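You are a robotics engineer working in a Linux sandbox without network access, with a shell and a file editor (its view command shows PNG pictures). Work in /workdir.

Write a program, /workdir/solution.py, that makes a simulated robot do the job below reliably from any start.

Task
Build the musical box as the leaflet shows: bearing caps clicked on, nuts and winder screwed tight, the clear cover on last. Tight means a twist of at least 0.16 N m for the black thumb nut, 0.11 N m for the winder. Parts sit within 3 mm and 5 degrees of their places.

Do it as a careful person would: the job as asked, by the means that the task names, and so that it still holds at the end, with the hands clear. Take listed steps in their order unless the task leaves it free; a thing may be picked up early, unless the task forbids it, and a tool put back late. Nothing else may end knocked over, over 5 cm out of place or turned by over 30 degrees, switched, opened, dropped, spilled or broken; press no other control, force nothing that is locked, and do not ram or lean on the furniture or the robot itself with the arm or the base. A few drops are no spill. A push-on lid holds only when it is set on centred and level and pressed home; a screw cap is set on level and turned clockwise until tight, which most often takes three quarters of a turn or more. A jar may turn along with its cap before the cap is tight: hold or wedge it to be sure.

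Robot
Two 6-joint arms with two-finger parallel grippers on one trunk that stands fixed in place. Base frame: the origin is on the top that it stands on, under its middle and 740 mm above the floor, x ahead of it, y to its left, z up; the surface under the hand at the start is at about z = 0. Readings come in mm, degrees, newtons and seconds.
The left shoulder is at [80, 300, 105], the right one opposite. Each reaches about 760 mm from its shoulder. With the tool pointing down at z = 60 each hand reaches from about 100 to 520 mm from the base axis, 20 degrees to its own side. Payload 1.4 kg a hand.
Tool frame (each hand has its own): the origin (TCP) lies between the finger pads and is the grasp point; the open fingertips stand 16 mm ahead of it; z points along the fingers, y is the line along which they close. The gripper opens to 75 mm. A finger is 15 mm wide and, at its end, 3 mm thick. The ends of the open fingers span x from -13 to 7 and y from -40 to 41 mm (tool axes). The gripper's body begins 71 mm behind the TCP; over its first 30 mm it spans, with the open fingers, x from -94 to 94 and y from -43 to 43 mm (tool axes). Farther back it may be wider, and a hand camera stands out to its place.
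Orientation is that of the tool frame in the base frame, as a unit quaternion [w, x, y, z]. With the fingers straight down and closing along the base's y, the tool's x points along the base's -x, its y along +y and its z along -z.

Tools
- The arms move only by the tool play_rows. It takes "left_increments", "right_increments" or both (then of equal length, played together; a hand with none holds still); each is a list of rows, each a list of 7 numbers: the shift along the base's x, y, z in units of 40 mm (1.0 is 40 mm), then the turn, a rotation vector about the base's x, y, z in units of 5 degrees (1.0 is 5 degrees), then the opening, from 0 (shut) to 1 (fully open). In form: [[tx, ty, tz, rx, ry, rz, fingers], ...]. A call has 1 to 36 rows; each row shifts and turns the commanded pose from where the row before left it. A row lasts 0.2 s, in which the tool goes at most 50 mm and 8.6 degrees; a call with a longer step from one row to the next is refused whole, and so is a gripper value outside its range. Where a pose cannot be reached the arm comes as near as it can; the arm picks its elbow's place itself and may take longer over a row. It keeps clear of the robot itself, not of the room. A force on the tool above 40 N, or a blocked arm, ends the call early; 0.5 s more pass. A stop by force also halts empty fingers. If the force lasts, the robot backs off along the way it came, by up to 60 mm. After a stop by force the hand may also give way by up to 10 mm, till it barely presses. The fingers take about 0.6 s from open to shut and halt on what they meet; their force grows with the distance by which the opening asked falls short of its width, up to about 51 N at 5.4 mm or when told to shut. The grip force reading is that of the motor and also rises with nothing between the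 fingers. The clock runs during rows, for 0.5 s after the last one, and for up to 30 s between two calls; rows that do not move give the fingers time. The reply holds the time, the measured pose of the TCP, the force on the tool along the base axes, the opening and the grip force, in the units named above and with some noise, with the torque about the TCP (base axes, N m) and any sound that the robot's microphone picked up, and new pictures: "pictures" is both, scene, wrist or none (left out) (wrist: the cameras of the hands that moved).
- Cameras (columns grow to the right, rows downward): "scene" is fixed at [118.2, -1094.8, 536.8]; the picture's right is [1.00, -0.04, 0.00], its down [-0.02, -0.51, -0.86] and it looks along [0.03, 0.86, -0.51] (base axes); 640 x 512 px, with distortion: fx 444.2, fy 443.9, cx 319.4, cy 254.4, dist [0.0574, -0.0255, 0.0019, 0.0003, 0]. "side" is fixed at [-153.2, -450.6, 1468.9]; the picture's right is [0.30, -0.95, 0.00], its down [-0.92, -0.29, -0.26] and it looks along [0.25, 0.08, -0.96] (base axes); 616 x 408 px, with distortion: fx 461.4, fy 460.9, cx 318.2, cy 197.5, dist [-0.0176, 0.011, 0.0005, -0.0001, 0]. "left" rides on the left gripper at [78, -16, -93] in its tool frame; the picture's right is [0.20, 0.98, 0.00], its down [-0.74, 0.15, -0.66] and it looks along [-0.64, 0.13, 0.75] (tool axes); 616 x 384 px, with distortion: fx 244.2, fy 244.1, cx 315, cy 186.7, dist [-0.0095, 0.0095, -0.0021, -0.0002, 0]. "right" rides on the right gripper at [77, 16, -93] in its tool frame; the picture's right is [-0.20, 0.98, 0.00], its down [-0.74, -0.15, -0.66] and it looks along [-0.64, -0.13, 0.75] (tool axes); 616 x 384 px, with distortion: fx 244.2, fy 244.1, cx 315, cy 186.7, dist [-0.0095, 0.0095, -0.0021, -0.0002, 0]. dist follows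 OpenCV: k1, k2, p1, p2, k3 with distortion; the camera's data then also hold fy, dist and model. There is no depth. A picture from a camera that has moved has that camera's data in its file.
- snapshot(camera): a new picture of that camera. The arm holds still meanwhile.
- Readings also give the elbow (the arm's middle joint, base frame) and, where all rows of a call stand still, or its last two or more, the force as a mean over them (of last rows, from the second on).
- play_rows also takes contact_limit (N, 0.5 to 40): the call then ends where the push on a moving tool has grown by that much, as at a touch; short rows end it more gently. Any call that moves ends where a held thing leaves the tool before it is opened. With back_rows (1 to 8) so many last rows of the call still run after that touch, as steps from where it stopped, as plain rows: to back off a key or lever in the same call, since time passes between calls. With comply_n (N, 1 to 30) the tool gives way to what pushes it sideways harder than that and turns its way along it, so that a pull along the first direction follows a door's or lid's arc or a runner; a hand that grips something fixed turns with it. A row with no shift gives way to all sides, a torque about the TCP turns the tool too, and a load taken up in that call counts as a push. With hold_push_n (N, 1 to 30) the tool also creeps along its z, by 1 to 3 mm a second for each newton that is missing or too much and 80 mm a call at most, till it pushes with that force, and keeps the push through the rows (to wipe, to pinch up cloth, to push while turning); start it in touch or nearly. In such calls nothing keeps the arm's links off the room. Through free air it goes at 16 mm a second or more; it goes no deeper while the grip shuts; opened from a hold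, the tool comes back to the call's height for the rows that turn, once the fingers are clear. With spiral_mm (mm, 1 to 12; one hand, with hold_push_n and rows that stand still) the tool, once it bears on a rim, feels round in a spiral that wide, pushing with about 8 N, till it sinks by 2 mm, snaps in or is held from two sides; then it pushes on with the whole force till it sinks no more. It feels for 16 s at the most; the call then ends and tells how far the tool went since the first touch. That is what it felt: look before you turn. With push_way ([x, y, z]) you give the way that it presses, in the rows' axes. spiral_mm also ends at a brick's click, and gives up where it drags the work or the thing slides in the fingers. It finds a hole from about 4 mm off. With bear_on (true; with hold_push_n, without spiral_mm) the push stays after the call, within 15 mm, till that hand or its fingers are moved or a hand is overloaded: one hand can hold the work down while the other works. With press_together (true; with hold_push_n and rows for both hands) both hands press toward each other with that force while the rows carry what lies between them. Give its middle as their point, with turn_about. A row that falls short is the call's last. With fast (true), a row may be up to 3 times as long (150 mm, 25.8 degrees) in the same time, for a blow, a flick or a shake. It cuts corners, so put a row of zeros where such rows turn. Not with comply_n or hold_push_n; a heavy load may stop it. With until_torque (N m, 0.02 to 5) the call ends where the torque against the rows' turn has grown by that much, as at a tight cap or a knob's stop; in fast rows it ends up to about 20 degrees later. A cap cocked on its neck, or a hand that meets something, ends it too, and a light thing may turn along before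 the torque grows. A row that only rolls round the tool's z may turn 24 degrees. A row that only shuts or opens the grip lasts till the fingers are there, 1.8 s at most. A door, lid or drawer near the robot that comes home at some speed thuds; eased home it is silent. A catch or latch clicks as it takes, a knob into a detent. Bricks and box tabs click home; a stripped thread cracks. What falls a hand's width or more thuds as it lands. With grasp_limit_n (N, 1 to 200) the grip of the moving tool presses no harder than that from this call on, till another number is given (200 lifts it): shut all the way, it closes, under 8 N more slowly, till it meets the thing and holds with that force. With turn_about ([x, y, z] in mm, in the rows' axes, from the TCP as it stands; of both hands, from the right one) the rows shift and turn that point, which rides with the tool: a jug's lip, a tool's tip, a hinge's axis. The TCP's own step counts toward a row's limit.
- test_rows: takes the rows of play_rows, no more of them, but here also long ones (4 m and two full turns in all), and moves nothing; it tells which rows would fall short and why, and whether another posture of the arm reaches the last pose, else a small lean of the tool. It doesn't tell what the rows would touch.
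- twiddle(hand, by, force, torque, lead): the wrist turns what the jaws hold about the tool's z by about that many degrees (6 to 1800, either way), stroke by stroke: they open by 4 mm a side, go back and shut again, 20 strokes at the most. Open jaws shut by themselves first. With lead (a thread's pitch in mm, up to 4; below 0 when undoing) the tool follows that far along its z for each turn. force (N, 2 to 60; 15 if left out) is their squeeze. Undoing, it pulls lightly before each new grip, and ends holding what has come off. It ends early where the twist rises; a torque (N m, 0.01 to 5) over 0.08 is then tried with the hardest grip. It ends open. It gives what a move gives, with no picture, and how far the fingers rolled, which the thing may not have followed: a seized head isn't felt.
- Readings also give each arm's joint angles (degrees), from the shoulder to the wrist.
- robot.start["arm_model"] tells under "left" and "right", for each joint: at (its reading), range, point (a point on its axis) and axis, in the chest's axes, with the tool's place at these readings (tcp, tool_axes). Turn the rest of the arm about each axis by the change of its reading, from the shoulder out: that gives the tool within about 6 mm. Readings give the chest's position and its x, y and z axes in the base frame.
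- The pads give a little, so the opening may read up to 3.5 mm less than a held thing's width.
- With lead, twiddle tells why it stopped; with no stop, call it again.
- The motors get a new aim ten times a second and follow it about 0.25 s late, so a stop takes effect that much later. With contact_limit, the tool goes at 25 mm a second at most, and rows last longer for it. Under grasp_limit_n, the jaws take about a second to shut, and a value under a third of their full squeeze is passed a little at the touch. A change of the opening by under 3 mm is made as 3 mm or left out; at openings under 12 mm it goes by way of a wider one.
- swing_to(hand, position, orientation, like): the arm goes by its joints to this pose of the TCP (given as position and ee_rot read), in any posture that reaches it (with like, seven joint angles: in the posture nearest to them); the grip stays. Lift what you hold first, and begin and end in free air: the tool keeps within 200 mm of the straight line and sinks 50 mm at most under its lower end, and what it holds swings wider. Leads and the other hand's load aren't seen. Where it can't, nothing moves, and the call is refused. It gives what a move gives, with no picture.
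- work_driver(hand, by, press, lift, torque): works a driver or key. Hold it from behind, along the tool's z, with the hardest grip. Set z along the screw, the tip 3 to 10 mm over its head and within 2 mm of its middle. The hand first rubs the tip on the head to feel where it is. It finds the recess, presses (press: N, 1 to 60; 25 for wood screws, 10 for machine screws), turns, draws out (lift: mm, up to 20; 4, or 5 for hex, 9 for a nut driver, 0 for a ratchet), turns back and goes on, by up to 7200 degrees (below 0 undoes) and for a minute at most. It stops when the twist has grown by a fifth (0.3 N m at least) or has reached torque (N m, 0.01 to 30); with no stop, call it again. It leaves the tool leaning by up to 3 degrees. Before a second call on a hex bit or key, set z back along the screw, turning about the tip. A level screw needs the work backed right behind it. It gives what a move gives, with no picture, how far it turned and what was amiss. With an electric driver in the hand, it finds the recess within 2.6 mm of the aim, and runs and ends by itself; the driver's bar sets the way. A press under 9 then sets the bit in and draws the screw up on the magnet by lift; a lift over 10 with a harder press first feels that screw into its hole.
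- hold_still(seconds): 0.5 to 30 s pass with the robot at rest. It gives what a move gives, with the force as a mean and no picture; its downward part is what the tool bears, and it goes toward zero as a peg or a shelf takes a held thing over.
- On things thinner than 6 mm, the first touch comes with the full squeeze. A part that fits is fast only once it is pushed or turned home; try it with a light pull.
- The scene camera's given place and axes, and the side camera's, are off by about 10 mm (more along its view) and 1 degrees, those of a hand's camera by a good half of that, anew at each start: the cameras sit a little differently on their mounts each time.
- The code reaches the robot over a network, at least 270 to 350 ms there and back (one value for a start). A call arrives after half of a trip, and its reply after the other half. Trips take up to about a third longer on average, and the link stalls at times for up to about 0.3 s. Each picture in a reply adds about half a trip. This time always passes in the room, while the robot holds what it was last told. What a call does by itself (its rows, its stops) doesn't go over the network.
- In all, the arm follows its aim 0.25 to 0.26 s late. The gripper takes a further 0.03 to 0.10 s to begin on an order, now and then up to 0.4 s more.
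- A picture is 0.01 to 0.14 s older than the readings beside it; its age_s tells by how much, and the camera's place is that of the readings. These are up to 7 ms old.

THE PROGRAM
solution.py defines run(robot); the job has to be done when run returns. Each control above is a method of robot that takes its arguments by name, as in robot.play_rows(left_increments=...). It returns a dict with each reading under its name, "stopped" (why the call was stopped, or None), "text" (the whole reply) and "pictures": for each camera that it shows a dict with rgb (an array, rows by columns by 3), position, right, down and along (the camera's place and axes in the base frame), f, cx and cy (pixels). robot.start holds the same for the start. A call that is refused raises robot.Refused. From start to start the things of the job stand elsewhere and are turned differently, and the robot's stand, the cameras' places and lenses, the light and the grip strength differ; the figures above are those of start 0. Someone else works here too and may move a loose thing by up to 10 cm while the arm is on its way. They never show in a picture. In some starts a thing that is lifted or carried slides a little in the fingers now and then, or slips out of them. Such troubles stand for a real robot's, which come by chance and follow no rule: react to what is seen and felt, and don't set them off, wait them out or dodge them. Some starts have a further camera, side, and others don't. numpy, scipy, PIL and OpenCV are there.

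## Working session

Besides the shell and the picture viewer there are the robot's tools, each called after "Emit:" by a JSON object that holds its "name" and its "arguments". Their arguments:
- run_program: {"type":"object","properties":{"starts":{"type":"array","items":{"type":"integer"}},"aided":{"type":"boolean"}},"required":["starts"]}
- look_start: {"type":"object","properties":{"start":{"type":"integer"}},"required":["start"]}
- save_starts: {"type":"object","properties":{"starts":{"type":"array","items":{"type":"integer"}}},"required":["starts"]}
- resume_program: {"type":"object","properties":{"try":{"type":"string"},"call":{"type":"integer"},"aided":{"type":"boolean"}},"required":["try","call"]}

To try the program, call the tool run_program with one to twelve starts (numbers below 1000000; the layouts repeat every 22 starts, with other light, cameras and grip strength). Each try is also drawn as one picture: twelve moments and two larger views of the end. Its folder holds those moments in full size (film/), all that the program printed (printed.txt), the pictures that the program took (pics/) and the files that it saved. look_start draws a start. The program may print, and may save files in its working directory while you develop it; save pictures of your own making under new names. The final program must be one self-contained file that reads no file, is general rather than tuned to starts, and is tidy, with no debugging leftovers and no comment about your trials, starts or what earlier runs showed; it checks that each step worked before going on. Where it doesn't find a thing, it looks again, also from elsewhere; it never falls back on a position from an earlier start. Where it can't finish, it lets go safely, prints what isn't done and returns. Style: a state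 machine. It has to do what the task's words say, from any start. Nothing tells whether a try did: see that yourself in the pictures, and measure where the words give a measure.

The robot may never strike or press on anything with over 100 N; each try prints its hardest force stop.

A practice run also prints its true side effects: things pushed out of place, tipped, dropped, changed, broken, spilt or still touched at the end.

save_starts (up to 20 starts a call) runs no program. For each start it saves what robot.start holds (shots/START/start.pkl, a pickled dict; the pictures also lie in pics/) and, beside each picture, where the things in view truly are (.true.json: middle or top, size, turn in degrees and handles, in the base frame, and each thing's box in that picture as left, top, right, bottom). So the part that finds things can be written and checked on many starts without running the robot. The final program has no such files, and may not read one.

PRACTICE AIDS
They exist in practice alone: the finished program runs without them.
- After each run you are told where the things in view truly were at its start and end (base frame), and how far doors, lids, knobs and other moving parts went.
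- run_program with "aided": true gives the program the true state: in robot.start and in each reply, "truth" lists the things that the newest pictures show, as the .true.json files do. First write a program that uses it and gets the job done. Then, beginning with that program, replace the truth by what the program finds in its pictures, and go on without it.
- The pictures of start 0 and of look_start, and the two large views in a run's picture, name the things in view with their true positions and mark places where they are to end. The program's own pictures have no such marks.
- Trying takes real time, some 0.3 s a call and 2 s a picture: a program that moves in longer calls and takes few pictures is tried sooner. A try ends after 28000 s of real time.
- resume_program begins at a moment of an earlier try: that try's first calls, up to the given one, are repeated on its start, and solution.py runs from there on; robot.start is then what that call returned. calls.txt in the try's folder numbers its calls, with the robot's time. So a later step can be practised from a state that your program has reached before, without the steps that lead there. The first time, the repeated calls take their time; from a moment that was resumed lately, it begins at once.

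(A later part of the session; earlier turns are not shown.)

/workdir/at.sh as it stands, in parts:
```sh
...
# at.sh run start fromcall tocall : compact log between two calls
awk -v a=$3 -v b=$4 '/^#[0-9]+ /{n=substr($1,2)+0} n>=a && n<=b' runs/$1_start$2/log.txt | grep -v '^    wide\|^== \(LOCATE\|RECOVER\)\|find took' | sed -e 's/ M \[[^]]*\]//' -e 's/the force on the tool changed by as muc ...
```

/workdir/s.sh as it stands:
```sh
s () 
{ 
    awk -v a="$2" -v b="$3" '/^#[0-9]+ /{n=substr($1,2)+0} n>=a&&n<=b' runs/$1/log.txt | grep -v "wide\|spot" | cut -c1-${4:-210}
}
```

Emit:
{"name": "run_program", "arguments": {"starts": [44,89,68,47,48,49,50,51]}}

```text
start 44: the program ran to its end; ended at 1198 s after 496 calls; force stops 0; side effects: none; picture: runs/034_start44/film.png
truly, at the start (base frame, mm): pinned cylinder middle [12.0, -473.0, 15.0], turned -144.0 degrees; steel comb middle [375.0, -400.0, 17.0], turned -90.0 degrees; copper clamp bar middle [436.0, -400.0, 16.0], turned -90.0 degrees; spring barrel middle [143.0, -504.0, 11.0], turned 92.0 degrees; governor wheel middle [359.0, -519.0, 9.0], turned 63.0 degrees; air brake middle [383.0, -308.0, 12.0], turned -179.0 degrees; clear cover middle [442.0, -123.0, 50.0], turned -89.0 degrees; bearing cap middle [300.0, -350.0, 5.0], turned -164.0 degrees; bearing cap middle [303.0, -402.0, 5.0], turned 122.0 degrees; black thumb nut middle [74.0, -601.0, 7.0], turned 31.0 degrees; black thumb nut middle [477.0, -471.0, 7.0], turned 171.0 degrees; winder middle [391.0, -599.0, 6.0], turned -48.0 degrees; front strip middle [403.0, 310.0, 12.0], turned -90.0 degrees; fall board middle [447.0, 310.0, 15.0], turned -90.0 degrees; black piano key middle [358.0, 285.0, 15.0], turned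 -180.0 degrees; black piano key middle [316.0, 285.0, 15.0], turned -180.0 degrees
truly, at the end (base frame, mm): pinned cylinder middle [297.0, -164.0, 58.0], turned -90.0 degrees; steel comb middle [253.0, -165.0, 56.0], turned -90.0 degrees; copper clamp bar middle [238.0, -165.0, 61.0], turned 90.0 degrees; spring barrel middle [250.0, -69.0, 45.0], turned 53.0 degrees; governor wheel middle [296.0, -252.0, 43.0], turned 3.0 degrees; air brake middle [252.0, -252.0, 49.0], turned -90.0 degrees; clear cover middle [275.0, -160.0, 74.0], turned -90.0 degrees; bearing cap middle [297.0, -98.0, 64.0], turned 90.0 degrees; bearing cap middle [297.0, -227.0, 64.0], turned -91.0 degrees; black thumb nut middle [239.0, -196.0, 69.0], turned 48.0 degrees; black thumb nut middle [239.0, -132.0, 69.0], turned 130.0 degrees; winder middle [251.0, -69.0, 71.0], turned -49.0 degrees; cylinder rest middle [220.0, -400.0, 7.0], turned -90.0 degrees; black piano key middle [190.0, 285.0, 15.0], turned -180.0 degrees; black piano key middle [232.0, 285.0, 15.0], turned -180.0 degrees; black piano key middle [274.0, 285.0, 15.0], turned -180.0 degrees
setback at call 52 grasp cylinder it is not where it was
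The musical box is built.

start 89: the program ran to its end; ended at 1445 s after 653 calls; force stops 0; side effects: none; picture: runs/034_start89/film.png
truly, at the start (base frame, mm): pinned cylinder middle [106.0, -73.0, 20.0], turned -73.0 degrees; steel comb middle [293.0, -117.0, 17.0], turned -95.0 degrees; copper clamp bar middle [353.0, -122.0, 16.0], turned -95.0 degrees; spring barrel middle [132.0, -248.0, 11.0], turned -88.0 degrees; governor wheel middle [429.0, -227.0, 9.0], turned -57.0 degrees; air brake middle [452.0, -37.0, 12.0], turned 20.0 degrees; clear cover middle [448.0, 140.0, 50.0], turned -90.0 degrees; bearing cap middle [329.0, -250.0, 5.0], turned 62.0 degrees; bearing cap middle [308.0, -30.0, 5.0], turned -81.0 degrees; black thumb nut middle [307.0, -203.0, 7.0], turned -46.0 degrees; black thumb nut middle [25.0, -142.0, 7.0], turned 6.0 degrees; winder middle [226.0, -223.0, 6.0], turned -151.0 degrees; key block middle [412.0, 438.0, 29.0], turned -90.0 degrees; key block middle [255.0, 438.0, 29.0], turned -90.0 degrees; musical box base middle [275.0, 140.0, 37.0], turned -90.0 degrees; comb rest middle [313.0, -118.0, 7.0], turned -95.0 degrees
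truly, at the end (base frame, mm): pinned cylinder middle [297.0, 137.0, 58.0], turned -90.0 degrees; steel comb middle [253.0, 136.0, 56.0], turned -90.0 degrees; copper clamp bar middle [238.0, 135.0, 61.0], turned -90.0 degrees; spring barrel middle [250.0, 231.0, 45.0], turned -39.0 degrees; governor wheel middle [296.0, 49.0, 43.0], turned -12.0 degrees; air brake middle [252.0, 48.0, 49.0], turned 90.0 degrees; clear cover middle [275.0, 141.0, 74.0], turned -90.0 degrees; bearing cap middle [296.0, 73.0, 64.0], turned -88.0 degrees; bearing cap middle [297.0, 202.0, 64.0], turned -89.0 degrees; black thumb nut middle [239.0, 168.0, 69.0], turned -106.0 degrees; black thumb nut middle [238.0, 104.0, 69.0], turned -52.0 degrees; winder middle [251.0, 231.0, 71.0], turned -84.0 degrees; key block middle [255.0, 438.0, 29.0], turned -90.0 degrees; black piano key middle [190.0, 585.0, 15.0], turned -180.0 degrees; black piano key middle [232.0, 585.0, 15.0], turned -180.0 degrees; black piano key middle [274.0, 585.0, 15.0], turned -180.0 degrees
setback at call 273 grasp bar it is not where it was
setback at call 286 grasp bar it is not where it was
The musical box is built.

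start 68: the program ran to its end; ended at 1511 s after 1153 calls; force stops 0; side effects: none; picture: runs/034_start68/film.png
truly, at the start (base frame, mm): pinned cylinder middle [219.0, -239.0, 20.0], turned -80.0 degrees; steel comb middle [298.0, -180.0, 17.0], turned -87.0 degrees; copper clamp bar middle [359.0, -177.0, 16.0], turned -87.0 degrees; spring barrel middle [193.0, -391.0, 11.0], turned 109.0 degrees; governor wheel middle [151.0, -307.0, 9.0], turned 44.0 degrees; air brake middle [432.0, -316.0, 12.0], turned -121.0 degrees; clear cover middle [441.0, 49.0, 50.0], turned -88.0 degrees; bearing cap middle [294.0, -384.0, 5.0], turned -23.0 degrees; bearing cap middle [446.0, -236.0, 5.0], turned -75.0 degrees; black thumb nut middle [329.0, -290.0, 7.0], turned 158.0 degrees; black thumb nut middle [420.0, -181.0, 7.0], turned -65.0 degrees; winder middle [119.0, -125.0, 6.0], turned -134.0 degrees; key block middle [412.0, 338.0, 29.0], turned -90.0 degrees; key block middle [255.0, 338.0, 29.0], turned -90.0 degrees; comb rest middle [318.0, -179.0, 7.0], turned -87.0 degrees; black piano key middle [358.0, 485.0, 15.0], turned -180.0 degrees
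truly, at the end (base frame, mm): pinned cylinder middle [297.0, 36.0, 58.0], turned -90.0 degrees; steel comb middle [269.0, 34.0, 47.0], turned 90.0 degrees; copper clamp bar middle [359.0, -177.0, 16.0], turned -87.0 degrees; spring barrel middle [193.0, -391.0, 11.0], turned 109.0 degrees; governor wheel middle [151.0, -307.0, 9.0], turned 44.0 degrees; air brake middle [432.0, -316.0, 12.0], turned -121.0 degrees; clear cover middle [441.0, 49.0, 50.0], turned -88.0 degrees; bearing cap middle [297.0, 101.0, 64.0], turned -88.0 degrees; bearing cap middle [297.0, -28.0, 64.0], turned -90.0 degrees; black thumb nut middle [329.0, -290.0, 7.0], turned 158.0 degrees; black thumb nut middle [420.0, -181.0, 7.0], turned -65.0 degrees; winder middle [119.0, -125.0, 6.0], turned -134.0 degrees; black piano key middle [232.0, 485.0, 15.0], turned -180.0 degrees; black piano key middle [274.0, 485.0, 15.0], turned -180.0 degrees; key block middle [255.0, 338.0, 29.0], turned -90.0 degrees; black piano key middle [316.0, 485.0, 15.0], turned -180.0 degrees
setback at call 242 verify comb it is not to be seen in its place
setback at call 267 grasp comb the arm fell short
setback at call 339 grasp comb no free way for the arm
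setback at call 441 slide comb no hand can pick it up
setback at call 451 search comb it is not to be found
setback at call 483 search comb it is not to be found
setback at call 517 search comb it is not to be found
setback at call 552 search comb it is not to be found
setback at call 587 search comb it is not to be found
setback at call 639 search comb the arm fell short
setback at call 677 search comb it is not to be found
setback at call 811 slide comb no free way for the arm
setback at call 1106 slide comb no hand can pick it up
setback at call 1112 search comb it is not to be found
setback at call 1151 search comb it is not to be found
Not done: comb, bar, nut, nut, barrel, winder, brake, wheel, cover. Stopped at the comb: it is not to be found.

start 47: the program ran to its end; ended at 1537 s after 707 calls; force stops 0; side effects: none; picture: runs/034_start47/film.png
truly, at the start (base frame, mm): pinned cylinder middle [113.0, 28.0, 15.0], turned -63.0 degrees; steel comb middle [375.0, -100.0, 17.0], turned -90.0 degrees; copper clamp bar middle [436.0, -100.0, 16.0], turned -90.0 degrees; spring barrel middle [116.0, -174.0, 11.0], turned 179.0 degrees; governor wheel middle [481.0, -119.0, 9.0], turned -49.0 degrees; air brake middle [355.0, -265.0, 12.0], turned -180.0 degrees; clear cover middle [441.0, 156.0, 50.0], turned -91.0 degrees; bearing cap middle [224.0, -206.0, 5.0], turned -132.0 degrees; bearing cap middle [320.0, -117.0, 5.0], turned -43.0 degrees; black thumb nut middle [321.0, -191.0, 7.0], turned 141.0 degrees; black thumb nut middle [300.0, -262.0, 7.0], turned 142.0 degrees; winder middle [437.0, -16.0, 6.0], turned -169.0 degrees; key block middle [412.0, 438.0, 29.0], turned -90.0 degrees; key block middle [255.0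, 438.0, 29.0], turned -90.0 degrees; musical box base middle [275.0, 140.0, 37.0], turned -90.0 degrees; comb rest middle [395.0, -100.0, 7.0], turned -90.0 degrees
truly, at the end (base frame, mm): pinned cylinder middle [297.0, 136.0, 58.0], turned -90.0 degrees; steel comb middle [253.0, 134.0, 56.0], turned -90.0 degrees; copper clamp bar middle [238.0, 134.0, 61.0], turned -90.0 degrees; spring barrel middle [251.0, 229.0, 45.0], turned -129.0 degrees; governor wheel middle [297.0, 48.0, 43.0], turned -93.0 degrees; air brake middle [253.0, 48.0, 49.0], turned -90.0 degrees; clear cover middle [276.0, 140.0, 74.0], turned -90.0 degrees; bearing cap middle [297.0, 202.0, 64.0], turned 90.0 degrees; bearing cap middle [297.0, 73.0, 64.0], turned -91.0 degrees; black thumb nut middle [239.0, 103.0, 69.0], turned 16.0 degrees; black thumb nut middle [239.0, 167.0, 69.0], turned 101.0 degrees; winder middle [251.0, 230.0, 71.0], turned 44.0 degrees; key block middle [255.0, 438.0, 29.0], turned -90.0 degrees; black piano key middle [190.0, 585.0, 15.0], turned -180.0 degrees; black piano key middle [232.0, 585.0, 15.0], turned -180.0 degrees; black piano key middle [274.0, 585.0, 15.0], turned -180.0 degrees
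setback at call 73 grasp cap it is not where it was
setback at call 111 set_down cap something is in the way of putting it down
setback at call 206 set_down cap it slipped out of the fingers
setback at call 253 grasp cap it slipped out of the fingers
setback at call 338 grasp comb it slipped out of the fingers
The musical box is built.

start 48: the program ran to its end; ended at 1279 s after 595 calls; force stops 0; side effects: none; picture: runs/034_start48/film.png
truly, at the start (base frame, mm): pinned cylinder middle [268.0, -85.0, 18.0], turned -49.0 degrees; steel comb middle [375.0, -100.0, 17.0], turned -90.0 degrees; copper clamp bar middle [436.0, -100.0, 16.0], turned -90.0 degrees; spring barrel middle [241.0, -248.0, 11.0], turned 40.0 degrees; governor wheel middle [155.0, -106.0, 9.0], turned 22.0 degrees; air brake middle [482.0, -17.0, 12.0], turned 91.0 degrees; clear cover middle [440.0, 137.0, 50.0], turned -92.0 degrees; bearing cap middle [234.0, -314.0, 5.0], turned -26.0 degrees; bearing cap middle [318.0, -259.0, 5.0], turned -56.0 degrees; black thumb nut middle [62.0, -61.0, 7.0], turned 37.0 degrees; black thumb nut middle [488.0, -108.0, 7.0], turned -19.0 degrees; winder middle [404.0, -190.0, 6.0], turned 161.0 degrees; key block middle [412.0, 438.0, 29.0], turned -90.0 degrees; key block middle [255.0, 438.0, 29.0], turned -90.0 degrees; musical box base middle [275.0, 140.0, 37.0], turned -90.0 degrees; comb rest middle [395.0, -100.0, 7.0], turned -90.0 degrees
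truly, at the end (base frame, mm): pinned cylinder middle [297.0, 136.0, 58.0], turned -90.0 degrees; steel comb middle [253.0, 135.0, 56.0], turned -90.0 degrees; copper clamp bar middle [238.0, 136.0, 61.0], turned -90.0 degrees; spring barrel middle [251.0, 230.0, 45.0], turned -105.0 degrees; governor wheel middle [296.0, 49.0, 43.0], turned -113.0 degrees; air brake middle [252.0, 48.0, 49.0], turned 90.0 degrees; clear cover middle [276.0, 140.0, 74.0], turned -90.0 degrees; bearing cap middle [297.0, 202.0, 64.0], turned 90.0 degrees; bearing cap middle [297.0, 73.0, 64.0], turned -91.0 degrees; black thumb nut middle [239.0, 104.0, 69.0], turned -53.0 degrees; black thumb nut middle [239.0, 168.0, 69.0], turned 5.0 degrees; winder middle [251.0, 231.0, 71.0], turned 76.0 degrees; key block middle [255.0, 438.0, 29.0], turned -90.0 degrees; black piano key middle [190.0, 585.0, 15.0], turned -180.0 degrees; black piano key middle [232.0, 585.0, 15.0], turned -180.0 degrees; black piano key middle [274.0, 585.0, 15.0], turned -180.0 degrees
The musical box is built.

start 49: the program ran to its end; ended at 1165 s after 520 calls; force stops 0; side effects: none; picture: runs/034_start49/film.png
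truly, at the start (base frame, mm): pinned cylinder middle [314.0, -432.0, 15.0], turned 78.0 degrees; steel comb middle [429.0, -350.0, 17.0], turned -100.0 degrees; copper clamp bar middle [489.0, -360.0, 16.0], turned -100.0 degrees; spring barrel middle [165.0, -612.0, 11.0], turned -5.0 degrees; governor wheel middle [235.0, -501.0, 9.0], turned 169.0 degrees; air brake middle [452.0, -470.0, 12.0], turned 126.0 degrees; clear cover middle [448.0, -160.0, 50.0], turned -90.0 degrees; bearing cap middle [428.0, -550.0, 5.0], turned -15.0 degrees; bearing cap middle [152.0, -508.0, 5.0], turned 146.0 degrees; black thumb nut middle [355.0, -600.0, 7.0], turned 82.0 degrees; black thumb nut middle [302.0, -620.0, 7.0], turned 134.0 degrees; winder middle [141.0, -392.0, 6.0], turned 173.0 degrees; front strip middle [403.0, 310.0, 12.0], turned -90.0 degrees; fall board middle [447.0, 310.0, 15.0], turned -90.0 degrees; black piano key middle [358.0, 285.0, 15.0], turned -180.0 degrees; black piano key middle [316.0, 285.0, 15.0], turned -180.0 degrees
truly, at the end (base frame, mm): pinned cylinder middle [297.0, -163.0, 58.0], turned -90.0 degrees; steel comb middle [254.0, -165.0, 56.0], turned -90.0 degrees; copper clamp bar middle [238.0, -164.0, 61.0], turned 90.0 degrees; spring barrel middle [250.0, -70.0, 45.0], turned -53.0 degrees; governor wheel middle [297.0, -252.0, 43.0], turned 106.0 degrees; air brake middle [252.0, -252.0, 49.0], turned -91.0 degrees; clear cover middle [275.0, -158.0, 74.0], turned -90.0 degrees; bearing cap middle [297.0, -227.0, 64.0], turned 89.0 degrees; bearing cap middle [297.0, -98.0, 64.0], turned -89.0 degrees; black thumb nut middle [239.0, -196.0, 69.0], turned 52.0 degrees; black thumb nut middle [239.0, -132.0, 69.0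], turned 121.0 degrees; winder middle [251.0, -69.0, 71.0], turned 104.0 degrees; cylinder rest middle [220.0, -400.0, 7.0], turned -90.0 degrees; black piano key middle [232.0, 285.0, 15.0], turned -180.0 degrees; black piano key middle [274.0, 285.0, 15.0], turned -180.0 degrees; black piano key middle [316.0, 285.0, 15.0], turned -180.0 degrees
The musical box is built.

start 50: the program ran to its end; ended at 2020 s after 983 calls; force stops 0; side effects: none; picture: runs/034_start50/film.png
truly, at the start (base frame, mm): pinned cylinder middle [121.0, 40.0, 20.0], turned -119.0 degrees; steel comb middle [308.0, -128.0, 17.0], turned -95.0 degrees; copper clamp bar middle [369.0, -133.0, 16.0], turned -95.0 degrees; spring barrel middle [84.0, -155.0, 11.0], turned -70.0 degrees; governor wheel middle [158.0, -77.0, 9.0], turned -24.0 degrees; air brake middle [215.0, -53.0, 12.0], turned 175.0 degrees; clear cover middle [441.0, 155.0, 50.0], turned -92.0 degrees; bearing cap middle [377.0, -52.0, 5.0], turned -92.0 degrees; bearing cap middle [200.0, -207.0, 5.0], turned 76.0 degrees; black thumb nut middle [402.0, -216.0, 7.0], turned -116.0 degrees; black thumb nut middle [429.0, -81.0, 7.0], turned -122.0 degrees; winder middle [221.0, -295.0, 6.0], turned -56.0 degrees; key block middle [412.0, 438.0, 29.0], turned -90.0 degrees; comb rest middle [328.0, -129.0, 7.0], turned -95.0 degrees; key block middle [255.0, 438.0, 29.0], turned -90.0 degrees; musical box base middle [275.0, 140.0, 37.0], turned -90.0 degrees
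truly, at the end (base frame, mm): pinned cylinder middle [295.0, 138.0, 58.0], turned -91.0 degrees; steel comb middle [251.0, 136.0, 56.0], turned -91.0 degrees; copper clamp bar middle [236.0, 137.0, 61.0], turned 90.0 degrees; spring barrel middle [249.0, 232.0, 45.0], turned 6.0 degrees; governor wheel middle [293.0, 49.0, 43.0], turned -87.0 degrees; air brake middle [249.0, 50.0, 49.0], turned 90.0 degrees; clear cover middle [273.0, 141.0, 74.0], turned -90.0 degrees; bearing cap middle [294.0, 74.0, 64.0], turned 88.0 degrees; bearing cap middle [295.0, 203.0, 64.0], turned 90.0 degrees; black thumb nut middle [237.0, 169.0, 69.0], turned -157.0 degrees; black thumb nut middle [236.0, 105.0, 69.0], turned -103.0 degrees; winder middle [250.0, 232.0, 71.0], turned -58.0 degrees; key block middle [255.0, 438.0, 29.0], turned -90.0 degrees; black piano key middle [190.0, 585.0, 15.0], turned -180.0 degrees; black piano key middle [232.0, 585.0, 15.0], turned -180.0 degrees; black piano key middle [274.0, 585.0, 15.0], turned -180.0 degrees
setback at call 49 grasp cylinder the fingers met something on their way down
setback at call 103 set_down cap it is not where it was
setback at call 167 grasp cap it is not where it was
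setback at call 185 grasp cap it is not where it was
setback at call 264 insert cap it does not go in
setback at call 267 insert cap the arm does not reach there
setback at call 311 insert cap it does not go in
setback at call 331 insert cap it does not go in
setback at call 353 set_down cap the arm does not reach there
setback at call 387 insert cap it does not go in
setback at call 410 insert cap it does not go in
setback at call 430 insert cap it does not go in
setback at call 453 insert cap the arm does not reach there
setback at call 489 set_down cap it slipped out of the fingers
The musical box is built.

start 51: the program ran to its end; ended at 1459 s after 595 calls; force stops 0; side effects: none; picture: runs/034_start51/film.png
truly, at the start (base frame, mm): pinned cylinder middle [244.0, -426.0, 20.0], turned -97.0 degrees; steel comb middle [346.0, -396.0, 17.0], turned -97.0 degrees; copper clamp bar middle [407.0, -403.0, 16.0], turned -97.0 degrees; spring barrel middle [91.0, -555.0, 11.0], turned 107.0 degrees; governor wheel middle [373.0, -511.0, 9.0], turned 114.0 degrees; air brake middle [220.0, -536.0, 12.0], turned -126.0 degrees; clear cover middle [439.0, -201.0, 50.0], turned -90.0 degrees; bearing cap middle [453.0, -464.0, 5.0], turned -1.0 degrees; bearing cap middle [160.0, -247.0, 5.0], turned -116.0 degrees; black thumb nut middle [273.0, -536.0, 7.0], turned 142.0 degrees; black thumb nut middle [313.0, -629.0, 7.0], turned 118.0 degrees; winder middle [352.0, -573.0, 6.0], turned -56.0 degrees; front strip middle [403.0, 310.0, 12.0], turned -90.0 degrees; fall board middle [447.0, 310.0, 15.0], turned -90.0 degrees; black piano key middle [358.0, 285.0, 15.0], turned -180.0 degrees; black piano key middle [316.0, 285.0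, 15.0], turned -180.0 degrees
truly, at the end (base frame, mm): pinned cylinder middle [297.0, -165.0, 58.0], turned -90.0 degrees; steel comb middle [254.0, -165.0, 56.0], turned -89.0 degrees; copper clamp bar middle [238.0, -166.0, 61.0], turned 90.0 degrees; spring barrel middle [251.0, -70.0, 45.0], turned -96.0 degrees; governor wheel middle [297.0, -252.0, 43.0], turned 10.0 degrees; air brake middle [252.0, -253.0, 49.0], turned 89.0 degrees; clear cover middle [276.0, -161.0, 74.0], turned -90.0 degrees; bearing cap middle [297.0, -228.0, 64.0], turned -90.0 degrees; bearing cap middle [297.0, -99.0, 64.0], turned 90.0 degrees; black thumb nut middle [239.0, -133.0, 69.0], turned 173.0 degrees; black thumb nut middle [239.0, -197.0, 69.0], turned 89.0 degrees; winder middle [251.0, -70.0, 71.0], turned -34.0 degrees; cylinder rest middle [244.0, -428.0, 7.0], turned -97.0 degrees; black piano key middle [190.0, 285.0, 15.0], turned -180.0 degrees; black piano key middle [232.0, 285.0, 15.0], turned -180.0 degrees; comb rest middle [366.0, -398.0, 7.0], turned -97.0 degrees
setback at call 64 slide cap no hand can pick it up
setback at call 84 slide cap no hand can pick it up
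setback at call 234 grasp cap the arm fell short
The musical box is built.
```

```bash
cd /workdir && python rep.py 034 | cut -c1-220
```

```text
## runs/034_start44
cylinder #44    56s gr gr in [0.62 0.51 0.5 ]  ['!it is not where it was @ watch < t']
cap      #73    81s gr sd gr in [0.93 1.46 1.82]  ['snap']
cap      #121  142s gr sd gr sd gr in [0.93 1.4  2.38]  ['snap']
comb     #191   51s gr in pr [0.45 0.06 0.82]  
bar      #217   63s gr in pr [0.86 1.1  2.39]  
nut      #244  189s gr in sc [0.43 0.14 0.39] turn 2002 M ['-0.05', '-0.09', '-0.06'] 
nut      #294  185s gr in sc [0.25 0.17 0.87] turn 2003 M ['-0.07', '-0.04', '-0.07'] 
barrel   #348   44s gr in [0.33 0.07 0.2 ]  
winder   #367  173s gr ha in sc [0.32 1.11 2.17] turn 999 M ['-0.03', '-0.14', '-0.02'] 
brake    #433   34s gr in [0.24 0.8  2.05]  
wheel    #453   39s gr in [0.66 0.77 1.11]  
cover    #476   29s gr in [0.19 0.14 0.21]  
## runs/034_start47
cylinder #45    30s gr in [0.51 0.54 0.59]  
cap      #63   177s gr SEARCH gr sd sd gr sd gr in [0.49 1.32 1.21]  ['!it is not where it was @ watch < t', '!something is in the way of putting', 'snap']
cap      #166  259s gr sd gr sd SEARCH gr sd gr SEARCH gr sd gr in [0.47 0.42 1.09]  ['!it slipped out of the fingers @ pl', '!it slipped out of the fingers @ pl', 'snap']
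comb     #306  125s gr sd gr SEARCH gr in pr [0.89 0.37 0.95]  ['!it slipped out of the fingers @ pl']
bar      #374   86s gr sd gr in pr [0.62 0.36 1.6 ]  
nut      #421  235s gr sd gr in sc [0.33 0.1  0.89] turn 2017 M ['-0.11', '-0.05', '-0.05'] 
nut      #497  202s gr in sc [0.36 0.38 1.59] turn 2090 M ['-0.06', '-0.11', '0.0', '0.05'] 
barrel   #558   35s gr in [0.63 0.24 0.32]  
winder   #576  158s gr ha in sc [0.31 0.11 0.72] turn 993 M ['-0.12', '-0.01', '-0.07'] 
brake    #638   50s gr in [0.47 0.39 2.34]  
wheel    #663   32s gr in [0.33 0.57 0.73]  
cover    #683   37s gr in [0.45 0.48 0.03]  
## runs/034_start48
cylinder #44    34s gr in [0.23 0.81 0.33]  
cap      #65    75s gr sd gr in [0.96 1.32 1.43]  ['snap']
cap      #109   67s gr sd gr in [1.   1.21 1.05]  ['snap']
comb     #148   90s gr sd gr in pr [0.29 0.13 1.48]  
bar      #197   86s gr sd gr in pr [0.68 0.47 2.16]  
nut      #246  218s gr sd gr in sc [0.27 0.05 1.04] turn 1998 M ['-0.04', '-0.02', '-0.01'] 
nut      #324  222s gr sd gr in sc [0.28 0.61 0.92] turn 2025 M ['0.0', '0.0', '-0.05'] 
barrel   #404   81s gr sd gr in [0.38 0.34 0.36]  
winder   #449  156s gr ha in sc [0.24 0.85 1.83] turn 1018 M ['-0.05', '-0.1', '-0.2'] 
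brake    #511   73s gr sd gr in [0.06 0.17 1.06]  
wheel    #553   31s gr in [0.92 1.11 0.87]  
cover    #570   35s gr in [1.06 0.74 0.23]  
## runs/034_start49
cylinder #44    39s gr in [0.61 0.31 0.45]  
cap      #63   120s gr sd gr sd gr in [0.9  0.52 1.67]  ['snap']
cap      #128  112s gr sd gr sd gr in [0.44 0.91 0.68]  ['snap']
comb     #194   56s gr in pr [0.44 0.25 0.85]  
bar      #221   57s gr in pr [0.57 0.29 2.72]  
nut      #248  179s gr in sc [0.16 0.9  0.67] turn 2011 M ['-0.04', '-0.02', '-0.07'] 
nut      #301  170s gr in sc [0.19 0.56 0.63] turn 2010 M ['-0.07', '0.0', '0.03'] 
barrel   #351   35s gr in [0.38 0.37 0.47]  
winder   #370  187s gr ha in sc [0.12 0.32 2.01] turn 976 M ['-0.11', '-0.07', '-0.13'] 
brake    #457   34s gr in [0.39 0.77 0.4 ]  
wheel    #476   31s gr in [1.01 0.8  0.6 ]  
cover    #495   35s gr in [0.89 0.02 0.22]  
## runs/034_start50
cylinder #44    72s gr SEARCH gr in [0.75 0.59 0.39]  ['!the fingers met something on their']
cap      #79   115s gr sd SEARCH gr in [0.93 0.69 2.71]  ['!it is not where it was @ watch < s', 'snap']
cap      #137  747s gr sd gr SEARCH gr SEARCH gr sd gr sd gr in in sd gr in in sd gr sd sd gr in in in sd gr in sd gr sd gr sd SEARCH gr sd gr sd gr in [0.87 0.46 2.37]  ['!it is not where it was @ watch < t', '!it is no
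comb     #560   96s gr sd gr in pr [1.09 0.31 1.47]  
bar      #614  147s gr sd gr in pr pr pr [0.62 0.74 3.26][0.88 1.32 1.14][0.02 0.23 1.8 ]  
nut      #686  232s gr sd gr in sc [0.23 0.5  2.16] turn 2011 M ['-0.04', '-0.05', '-0.03'] 
nut      #763  202s gr in sc [0.16 0.01 0.62] turn 2009 M ['-0.05', '-0.01', '-0.07'] 
barrel   #820   36s gr in [0.52 0.76 0.47]  
winder   #840  169s gr ha in sc [0.6  0.13 1.43] turn 889 M ['-0.07', '-0.07', '-0.19'] 
brake    #921   30s gr in [0.4  0.13 1.09]  
wheel    #939   31s gr in [0.86 0.74 1.16]  
cover    #960   31s gr in [0.43 0.74 0.4 ]  
## runs/034_start51
cylinder #44    37s gr in [0.87 0.37 0.22]  
cap      #64   257s sl SEARCH sl SEARCH gr sd gr sd gr in [1.18 1.48 2.49]  ['!no hand can pick it up @ slide', '!no hand can pick it up @ slide', 'snap']
cap      #189  202s gr sd gr SEARCH gr sd gr in [0.4  0.28 2.15]  ['!the arm fell short @ play < probe ', 'snap']
comb     #292   52s gr in pr [0.76 0.33 0.96]  
bar      #318   64s gr in pr [0.43 0.33 2.45]  
nut      #345  203s gr in sc [0.2  0.1  0.51] turn 2005 M ['-0.03', '-0.01', '-0.04'] 
nut      #399  201s gr in sc [0.39 0.24 1.08] turn 2008 M ['-0.04', '-0.05', '-0.01'] 
barrel   #453   41s gr in [0.96 0.15 0.54]  
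winder   #470  179s gr ha in sc [0.15 0.55 1.05] turn 1012 M ['-0.13', '-0.11', '-0.22'] 
brake    #535   56s gr in [0.19 0.5  1.75]  
wheel    #558   29s gr in [0.52 1.17 0.53]  
cover    #574   30s gr in [0.92 0.06 0.05]  
## runs/034_start68
cylinder #44    45s gr in [1.65 0.91 2.35]  
cap      #70   133s gr sd gr sd gr sd gr sd gr in [0.18 0.4  1.42]  ['snap']
cap      #150  105s gr sd gr sd gr in [0.74 1.09 1.07]  ['snap']
comb     #207 1122s gr in pr SEARCH gr gr sl SEARCH SEARCH SEARCH SEARCH SEARCH SEARCH SEARCH SEARCH SEARCH SEARCH SEARCH SEARCH SEARCH SEARCH SEARCH sl sl SEARCH SEARCH SEARCH fi   ['!it is not to be seen in its place '
## runs/034_start89
cylinder #45    33s gr in [0.52 0.93 0.76]  
cap      #66   104s gr sd gr sd gr in [1.   0.95 1.8 ]  ['snap']
cap      #140  115s gr sd gr sd gr in [0.66 1.13 2.76]  ['snap']
comb     #204  105s gr in pr pr pr [0.46 1.44 1.62][0.49 1.32 1.31][0.34 1.59 1.58]  
bar      #250  178s gr sd gr SEARCH gr gr in pr pr [0.5  0.08 3.18][0.67 0.46 3.4 ]  ['!it is not where it was @ watch < t', '!it is not where it was @ watch < t']
nut      #332  220s gr sd gr in sc [0.24 0.66 2.13] turn 2000 M ['-0.05', '-0.05', '-0.05'] 
nut      #402  206s gr in sc [0.43 0.28 1.75] turn 2013 M ['-0.02', '-0.03', '-0.04'] 
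barrel   #474  111s gr sd gr in [0.3  0.41 0.81]  
winder   #522  152s gr ha in sc [0.23 0.53 2.09] turn 1040 M ['0.01', '-0.06', '-0.05'] 
brake    #587   36s gr in [0.32 0.41 1.44]  
wheel    #608   37s gr in [0.46 0.67 0.21]  
cover    #630   37s gr in [0.97 0.36 0.23]  
```

```bash
cd /workdir && . ./s.sh && s 034_start68 207 256 180 | grep -v " test" | sed 's/stops so far.*//; s/, cpu.*//' | head -90; grep "FOUND comb" runs/034_start68/log.txt | head -3
```

```text
#207 t388 l n3 [ 0.2  0.6 30.   0.  -0.  -0. ] pictu=wrist -> p [296.1, -33.9, 112.9] F [-0.2, 0.2, -1.4] M [0.0, 0.0, 0.02] gap 33.1 0.0  
== VERIFY cap  [call 207, setbacks 0
    meas base sup 0.71 share 0.24 surp 2.0 [] [-0.61 -0.49  0.33 -0.04  0.13 -0.13]
    insp [ 0.7  -0.24  1.09  0.42  0.39  0.9 ] [(0.68, np.float64(0.62), 0.7)]
    JUDGE NEXT_STEP [-0.7   0.24  1.09] misfit [0.74 1.09 1.07]
== NEXT_STEP comb  [call 207, setbacks 0
== LOCATE comb  [call 207, setbacks 0
== PLAN comb  [call 207, setbacks 0
   leg GRASP right 1 last part at [ 300.33 -182.16   12.53] cpu 0.5
== GRASP comb  [call 207, setbacks 0
#209 t394 l n18 [-121.4  497.7   57.1    2.2    8.3  143.5]  -> p [175.9, 466.1, 171.4] F [0.2, 0.5, 0.3] M [0.0, 0.04, -0.05] gap 33.1 0.1  
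#211 t397 r n9 [ 123.1  281.9 -111.7   -6.1    0.6  -32.4] pictu=wrist -> p [299.4, -180.7, 58.9] F [0.0, -0.1, 0.5] M [0.03, 0.03, -0.03] gap 68.1 0.0  
    meas comb sup 0.56 share 0.90 surp 2.2 [0.97 0.99 0.98] [ 1.34 -1.15  0.76 -0.98 -0.53  0.96]
    meas comb rest sup 0.60 share 0.20 surp 1.2 [0.78 0.95 0.83] [-1.17  0.67  0.08 -0.4  -0.   -0.32]
    meas cylinder rest sup 0.62 share 0.70 surp 0.9 [0.94 0.99 0.86] [ 1.05  1.09 -0.08  0.05  0.2  -0.39]
    meas bar sup 0.75 share 0.92 surp 0.7 [0.98 1.   0.68] [ 0.66 -0.11  0.27  0.16 -0.46 -0.36]
#212 t399 r n3 [ -1.    0.5 -17.3   0.7   0.2   0.9] pictu=wrist -> p [298.7, -181.9, 41.8] F [0.3, 0.2, 0.9] M [-0.01, 0.0, 0.0] gap 68.1 0.0  
    meas comb sup 0.63 share 0.90 surp 1.6 [0.97 1.   0.98] [ 0.01 -0.15  0.44 -0.12 -0.29  0.14]
#213 t401 r n2 [-0.2  1.8 -0.8  0.6  0.5  0.2] conta=15.0 -> p [299.4, -181.2, 40.7] F [-0.9, 0.9, -0.3] M [-0.03, -0.01, -0.05] gap 68.1 0.0  
#214 t402 r n2 [-0.9  1.1  0.3  0.   0.1 -0. ] conta=15.0 -> p [298.1, -179.3, 41.2] F [0.3, 0.0, 0.6] M [-0.01, 0.0, 0.02] gap 68.1 0.0  
#215 t404 r n4 [  0.3  -0.7 -10.    0.    0.1  -0.2] conta=5.0 -> p [297.7, -179.3, 33.3] F [-0.4, -0.2, 0.2] M [0.02, -0.02, 0.0] gap 68.1 0.0  
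#216 t406 r n1 [0. 0. 0. 0. 0. 0.]  -> p [298.0, -179.0, 33.2] F [-0.2, -0.5, 0.6] M [0.02, -0.01, 0.02] gap 53.4 51.6  
#217 t407 r n3 [ 0.3 -0.2 30.  -0.   0.  -0. ] pictu=wrist -> p [300.2, -178.9, 62.6] F [-0.4, -0.3, -1.6] M [0.04, 0.01, -0.02] gap 53.4 51.6  
    meas comb sup 0.58 share 0.82 surp 0.7 [0.95 0.99 0.93] [ 0.11 -0.27  0.45  0.41 -0.34  0.11]
== PLAN comb  [call 217, setbacks 0
   leg INSERT right * last part at [ 300.41 -180.36   42.94] cpu 0.0
== INSERT comb  [call 217, setbacks 0
#220 t414 r n25 [-42.7 209.5  49.4   3.8  -7.3 177.1] pictu=wrist -> p [255.7, 31.7, 112.3] F [-0.8, -0.4, -2.0] M [0.02, 0.0, 0.01] gap 53.4 51.8  
      off [-1.63  1.01 36.12] tilt 0.3
    meas comb sup 0.52 share 0.82 surp 0.4 [0.91 0.99 0.99] [-0.05  0.02 -0.08  0.3   0.   -0.  ]
    meas base sup 0.62 share 0.27 surp 1.2 [] [-0.08 -0.21  0.44  0.15 -0.    0.14]
#221 t416 r n2 [ 1.7 -1.4 -1.2  0.1  0.2  0.3] conta=15.0 -> p [257.0, 30.3, 111.2] F [-0.3, -0.7, -1.8] M [-0.04, 0.03, 0.02] gap 53.4 52.1  
      off [-0.4  -0.01 34.78] tilt 0.1
#222 t418 r n3 [ 0.3  0.2 -9.1 -0.1 -0.1 -0.2] conta=8.0 pictu=wrist -> p [257.1, 29.4, 102.0] F [1.1, -0.2, -0.3] M [-0.02, 0.01, 0.0] gap 53.4 52.1  
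      off [-0.23 -1.17 25.59] tilt 0.3
    meas comb sup 0.51 share 0.82 surp 1.0 [0.9  0.95 0.95] [ 0.09 -0.14  0.36 -0.56 -0.14 -0.04]
    meas base sup 0.61 share 0.29 surp 2.8 [] [ 0.64 -0.28  0.66  0.08 -0.09  0.01]
#223 t420 r n2 [ 0.6  0.9 -2.   0.8 -0.2 -0.1] conta=15.0 -> p [258.5, 29.9, 99.4] F [-0.4, 0.7, -1.6] M [-0.02, 0.0, 0.01] gap 53.4 51.6  
      off [ 0.86 -0.45 23.12] tilt 0.1
#224 t421 r n2 [-0.8  0.4  0.6  0.1 -0.   0. ] conta=15.0 -> p [257.6, 30.7, 100.0] F [0.4, -0.1, -2.2] M [-0.01, -0.03, 0.02] gap 53.4 52.1  
      off [-0.06  0.36 23.69] tilt 0.1
#225 t423 r n6 [-0.  -0.3 -8.   0.1 -0.  -0. ] conta=6.0 -> p [256.9, 30.0, 93.0] F [-0.1, 1.0, 0.0] M [-0.08, 0.03, 0.01] gap 53.4 51.9 STOP row 6 (right hand): the force on the t
      off [-0.6  -0.26 16.83] tilt 0.6
#226 t424 r n3 [-0.1  0.1 -3.8  0.  -0.   0. ] conta=6.0 -> p [256.7, 30.0, 92.5] F [-0.4, 0.9, 1.3] M [-0.03, 0.04, -0.02] gap 53.4 51.9 STOP row 3 (right hand): the force on the 
      off [-0.73 -0.16 16.38] tilt 0.9
#227 t426 r n2 [0. 0. 0. 0. 0. 0.]  -> p [256.7, 30.1, 92.5] F [-0.2, -0.4, -0.1] M [0.02, -0.01, 0.01] gap 60.3 0.1  
#228 t428 r n4 [ 0.5 -0.5 30.   0.   0.   0. ] pictu=wrist -> p [257.7, 29.1, 121.0] F [-0.5, -1.5, 0.0] M [0.01, 0.01, -0.03] gap 60.3 0.0  
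== PRESS comb  [call 228, setbacks 0
#230 t433 r n19 [ -83.  -492.9   49.    -2.5    4.1 -145.5]  -> p [173.8, -464.3, 171.6] F [0.6, -0.4, 0.5] M [0.0, -0.02, 0.03] gap 60.3 0.0  
#232 t437 l n13 [  54.  -434.9  -64.2   -2.1    1.5  -39.2] pictu=wrist -> p [227.8, 30.5, 106.7] F [0.2, 0.6, -0.3] M [-0.01, -0.04, 0.01] gap 14.1 0.1  
    meas base sup 0.65 share 0.45 surp 1.7 [] [-1.1   0.55  0.48  0.01  0.24  0.16]
#233 t439 l n2 [ 1.6  1.1 -4.8  0.1  0.3  0.3]  -> p [229.6, 30.9, 103.1] F [0.6, -0.1, 0.7] M [0.01, 0.04, -0.05] gap 14.1 0.1  
#234 t443 l n17 [ -0.4   0.2 -30.6  -0.4  -0.1  -0. ] conta=5.0 -> p [231.2, 31.9, 72.9] F [0.7, 0.1, -0.3] M [0.04, -0.02, 0.02] gap 14.1 0.1  
#235 t451 l n36 [ 0. -0. -0.  0.  0.  0.] hold_=5 push_=[0, 0, -1] -> p [230.6, 31.8, 71.2] F [1.2, -1.2, 5.6] M [0.04, -0.02, 0.01] gap 14.0 0.1  
#236 t453 l n4 [ 0.2  0.5 30.   0.  -0.   0. ] pictu=wrist -> p [231.8, 33.0, 96.0] F [0.3, -0.1, -1.3] M [-0.01, -0.01, -0.01] gap 14.1 0.1  
== VERIFY comb  [call 236, setbacks 0
    meas base sup 0.64 share 0.44 surp 1.7 [] [-0.56 -0.2   0.63 -0.05  0.2   0.02]
    insp [-1.13 -0.65 -4.61  1.45 -1.29  1.92] [(0.47, np.float64(0.58), 0.04)]
#238 t457 l n14 [ 22.   -1.   58.6 -11.  -16.1 -94.4] pictu=wrist -> p [253.4, 30.9, 157.3] F [0.6, -0.2, -0.6] M [0.0, 0.03, -0.02] gap 14.1 0.0  
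    meas base sup 0.67 share 0.34 surp 1.8 [] [-0.92  0.02  0.62 -0.08  0.11 -0.19]
    insp [-0.4   0.05 -5.95 -0.45 -0.61 -0.92] [(0.47, np.float64(0.44), 0.06), (0.48, np.float64(0.45), 0.35)]
#240 t461 l n8 [ 10.8  15.2  -5.1  -9.2   3.7 -50.1] pictu=wrist -> p [264.8, 46.4, 152.0] F [-0.9, 0.7, -1.4] M [0.0, -0.03, 0.04] gap 14.1 0.1  
    meas base sup 0.66 share 0.25 surp 1.8 [] [ 0.94  0.01  0.04 -0.07  0.03 -0.19]
    insp [-0.22 -0.52 -5.26  0.2  -1.06  0.29] [(0.38, np.float64(0.59), 0.05), (0.46, np.float64(0.49), 0.35), (0.36, np.float64(0.45), 0.72)]
#242 t466 l n13 [-36.1   6.4  -1.8 -14.  -10.6  89.3] pictu=wrist -> p [227.5, 53.6, 150.7] F [0.3, -0.6, 0.3] M [0.0, 0.0, -0.03] gap 14.1 0.0  
    meas base sup 0.60 share 0.52 surp 1.0 [] [ 0.22 -0.86  0.06 -0.06 -0.03  0.01]
    insp [-0.18 -0.79 -8.99 -0.59  3.24 -0.18] [(0.48, np.float64(0.37), 0.01), (0.53, np.float64(0.18), 0.31), (0.38, np.float64(0.05), 0.67), (0.38, np.float64(0.32), 0.02)]
!! SETBACK it is not to be seen in its place @ verify
== RECOVER comb  [call 242, setbacks 1
== LOCATE comb  [call 242, setbacks 1
== SEARCH comb  [call 242, setbacks 1
#244 t469 l n4 [-9.8 21.7 25.8 14.5 13.5 -9.9] pictu=wrist -> p [218.5, 73.8, 177.3] F [0.4, -1.1, 1.7] M [0.02, 0.01, 0.01] gap 14.1 0.1  
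    meas base sup 0.59 share 0.66 surp 1.3 [] [ 0.63  0.37  0.12  0.17 -0.13  0.09]
    meas cover sup 0.66 share 0.65 surp 1.6 [0.55 0.9  0.26] [-1.51  0.02 -0.33 -0.03 -0.22  0.58]
#246 t474 l n9 [ 65.5  40.7 -15.  -10.3   0.3 -59.8] pictu=wrist -> p [285.0, 115.6, 161.8] F [-0.1, 0.0, -0.9] M [0.03, -0.05, 0.01] gap 14.1 0.1  
    meas base sup 0.59 share 0.57 surp 1.0 [] [-0.2  -0.14 -0.11  0.09  0.03 -0.15]
    meas cover sup 0.64 share 0.51 surp 3.3 [0.64 1.   0.59] [ 3.65 -2.26 -1.86 -0.29  0.24 -0.26]
#248 t478 l n8 [ -21.2 -124.9  -24.7   10.    -0.1   49.7] pictu=wrist -> p [261.3, -10.0, 137.1] F [-0.2, 0.6, -0.9] M [-0.01, 0.01, -0.03] gap 14.1 0.1  
    meas base sup 0.64 share 0.40 surp 2.2 [] [-0.17  1.12  0.75  0.04 -0.07  0.22]
    meas cover sup 0.61 share 0.55 surp 1.7 [0.56 0.76 0.21] [-2.32  0.2   0.59  0.22 -0.14  0.03]
#250 t482 l n12 [  3.4  -2.9  -2.9   1.5   1.4 -79.9] pictu=wrist -> p [266.5, -11.4, 133.7] F [-0.7, 1.3, -0.2] M [-0.02, 0.01, 0.02] gap 14.1 0.0  
    meas base sup 0.59 share 0.35 surp 1.6 [] [-1.16 -0.11 -0.27 -0.01  0.21 -0.09]
    meas cover sup 0.68 share 0.12 surp 1.0 [0.4  1.   0.91] [1.17 0.17 0.13 0.03 0.15 0.48]
#252 t488 l n22 [  0.2  -1.6   1.5   8.5 -16.2 158.8] pictu=wrist -> p [266.0, -14.2, 134.8] F [1.3, -0.9, 0.4] M [0.03, 0.02, 0.0] gap 14.1 0.0  
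    meas base sup 0.61 share 0.64 surp 1.6 [] [-0.81 -0.    0.4  -0.13  0.03 -0.08]
    meas cover sup 0.63 share 0.53 surp 1.0 [0.52 0.9  0.33] [ 0.05 -1.61  0.17  0.15 -0.16 -0.09]
    SEEK False 16 guesses 3 s
        0.06 False [262.28   6.95  38.62] up [-0.09  0.08 -0.99]
        0.05 False [247.35   7.9   34.11] up [ 0.05 -0.37  0.93]
        0.04 False [229.65 -37.46  23.49] up [0.01 0.   1.  ]
  FOUND comb [ 298.64 -180.58   11.72] yaw -177 merit 0.63
  FOUND comb rest [ 316.28 -179.86   -0.  ] yaw 3 merit 0.46
  FOUND comb [  52.5  -191.14   22.77] yaw 87 merit 0.33
```

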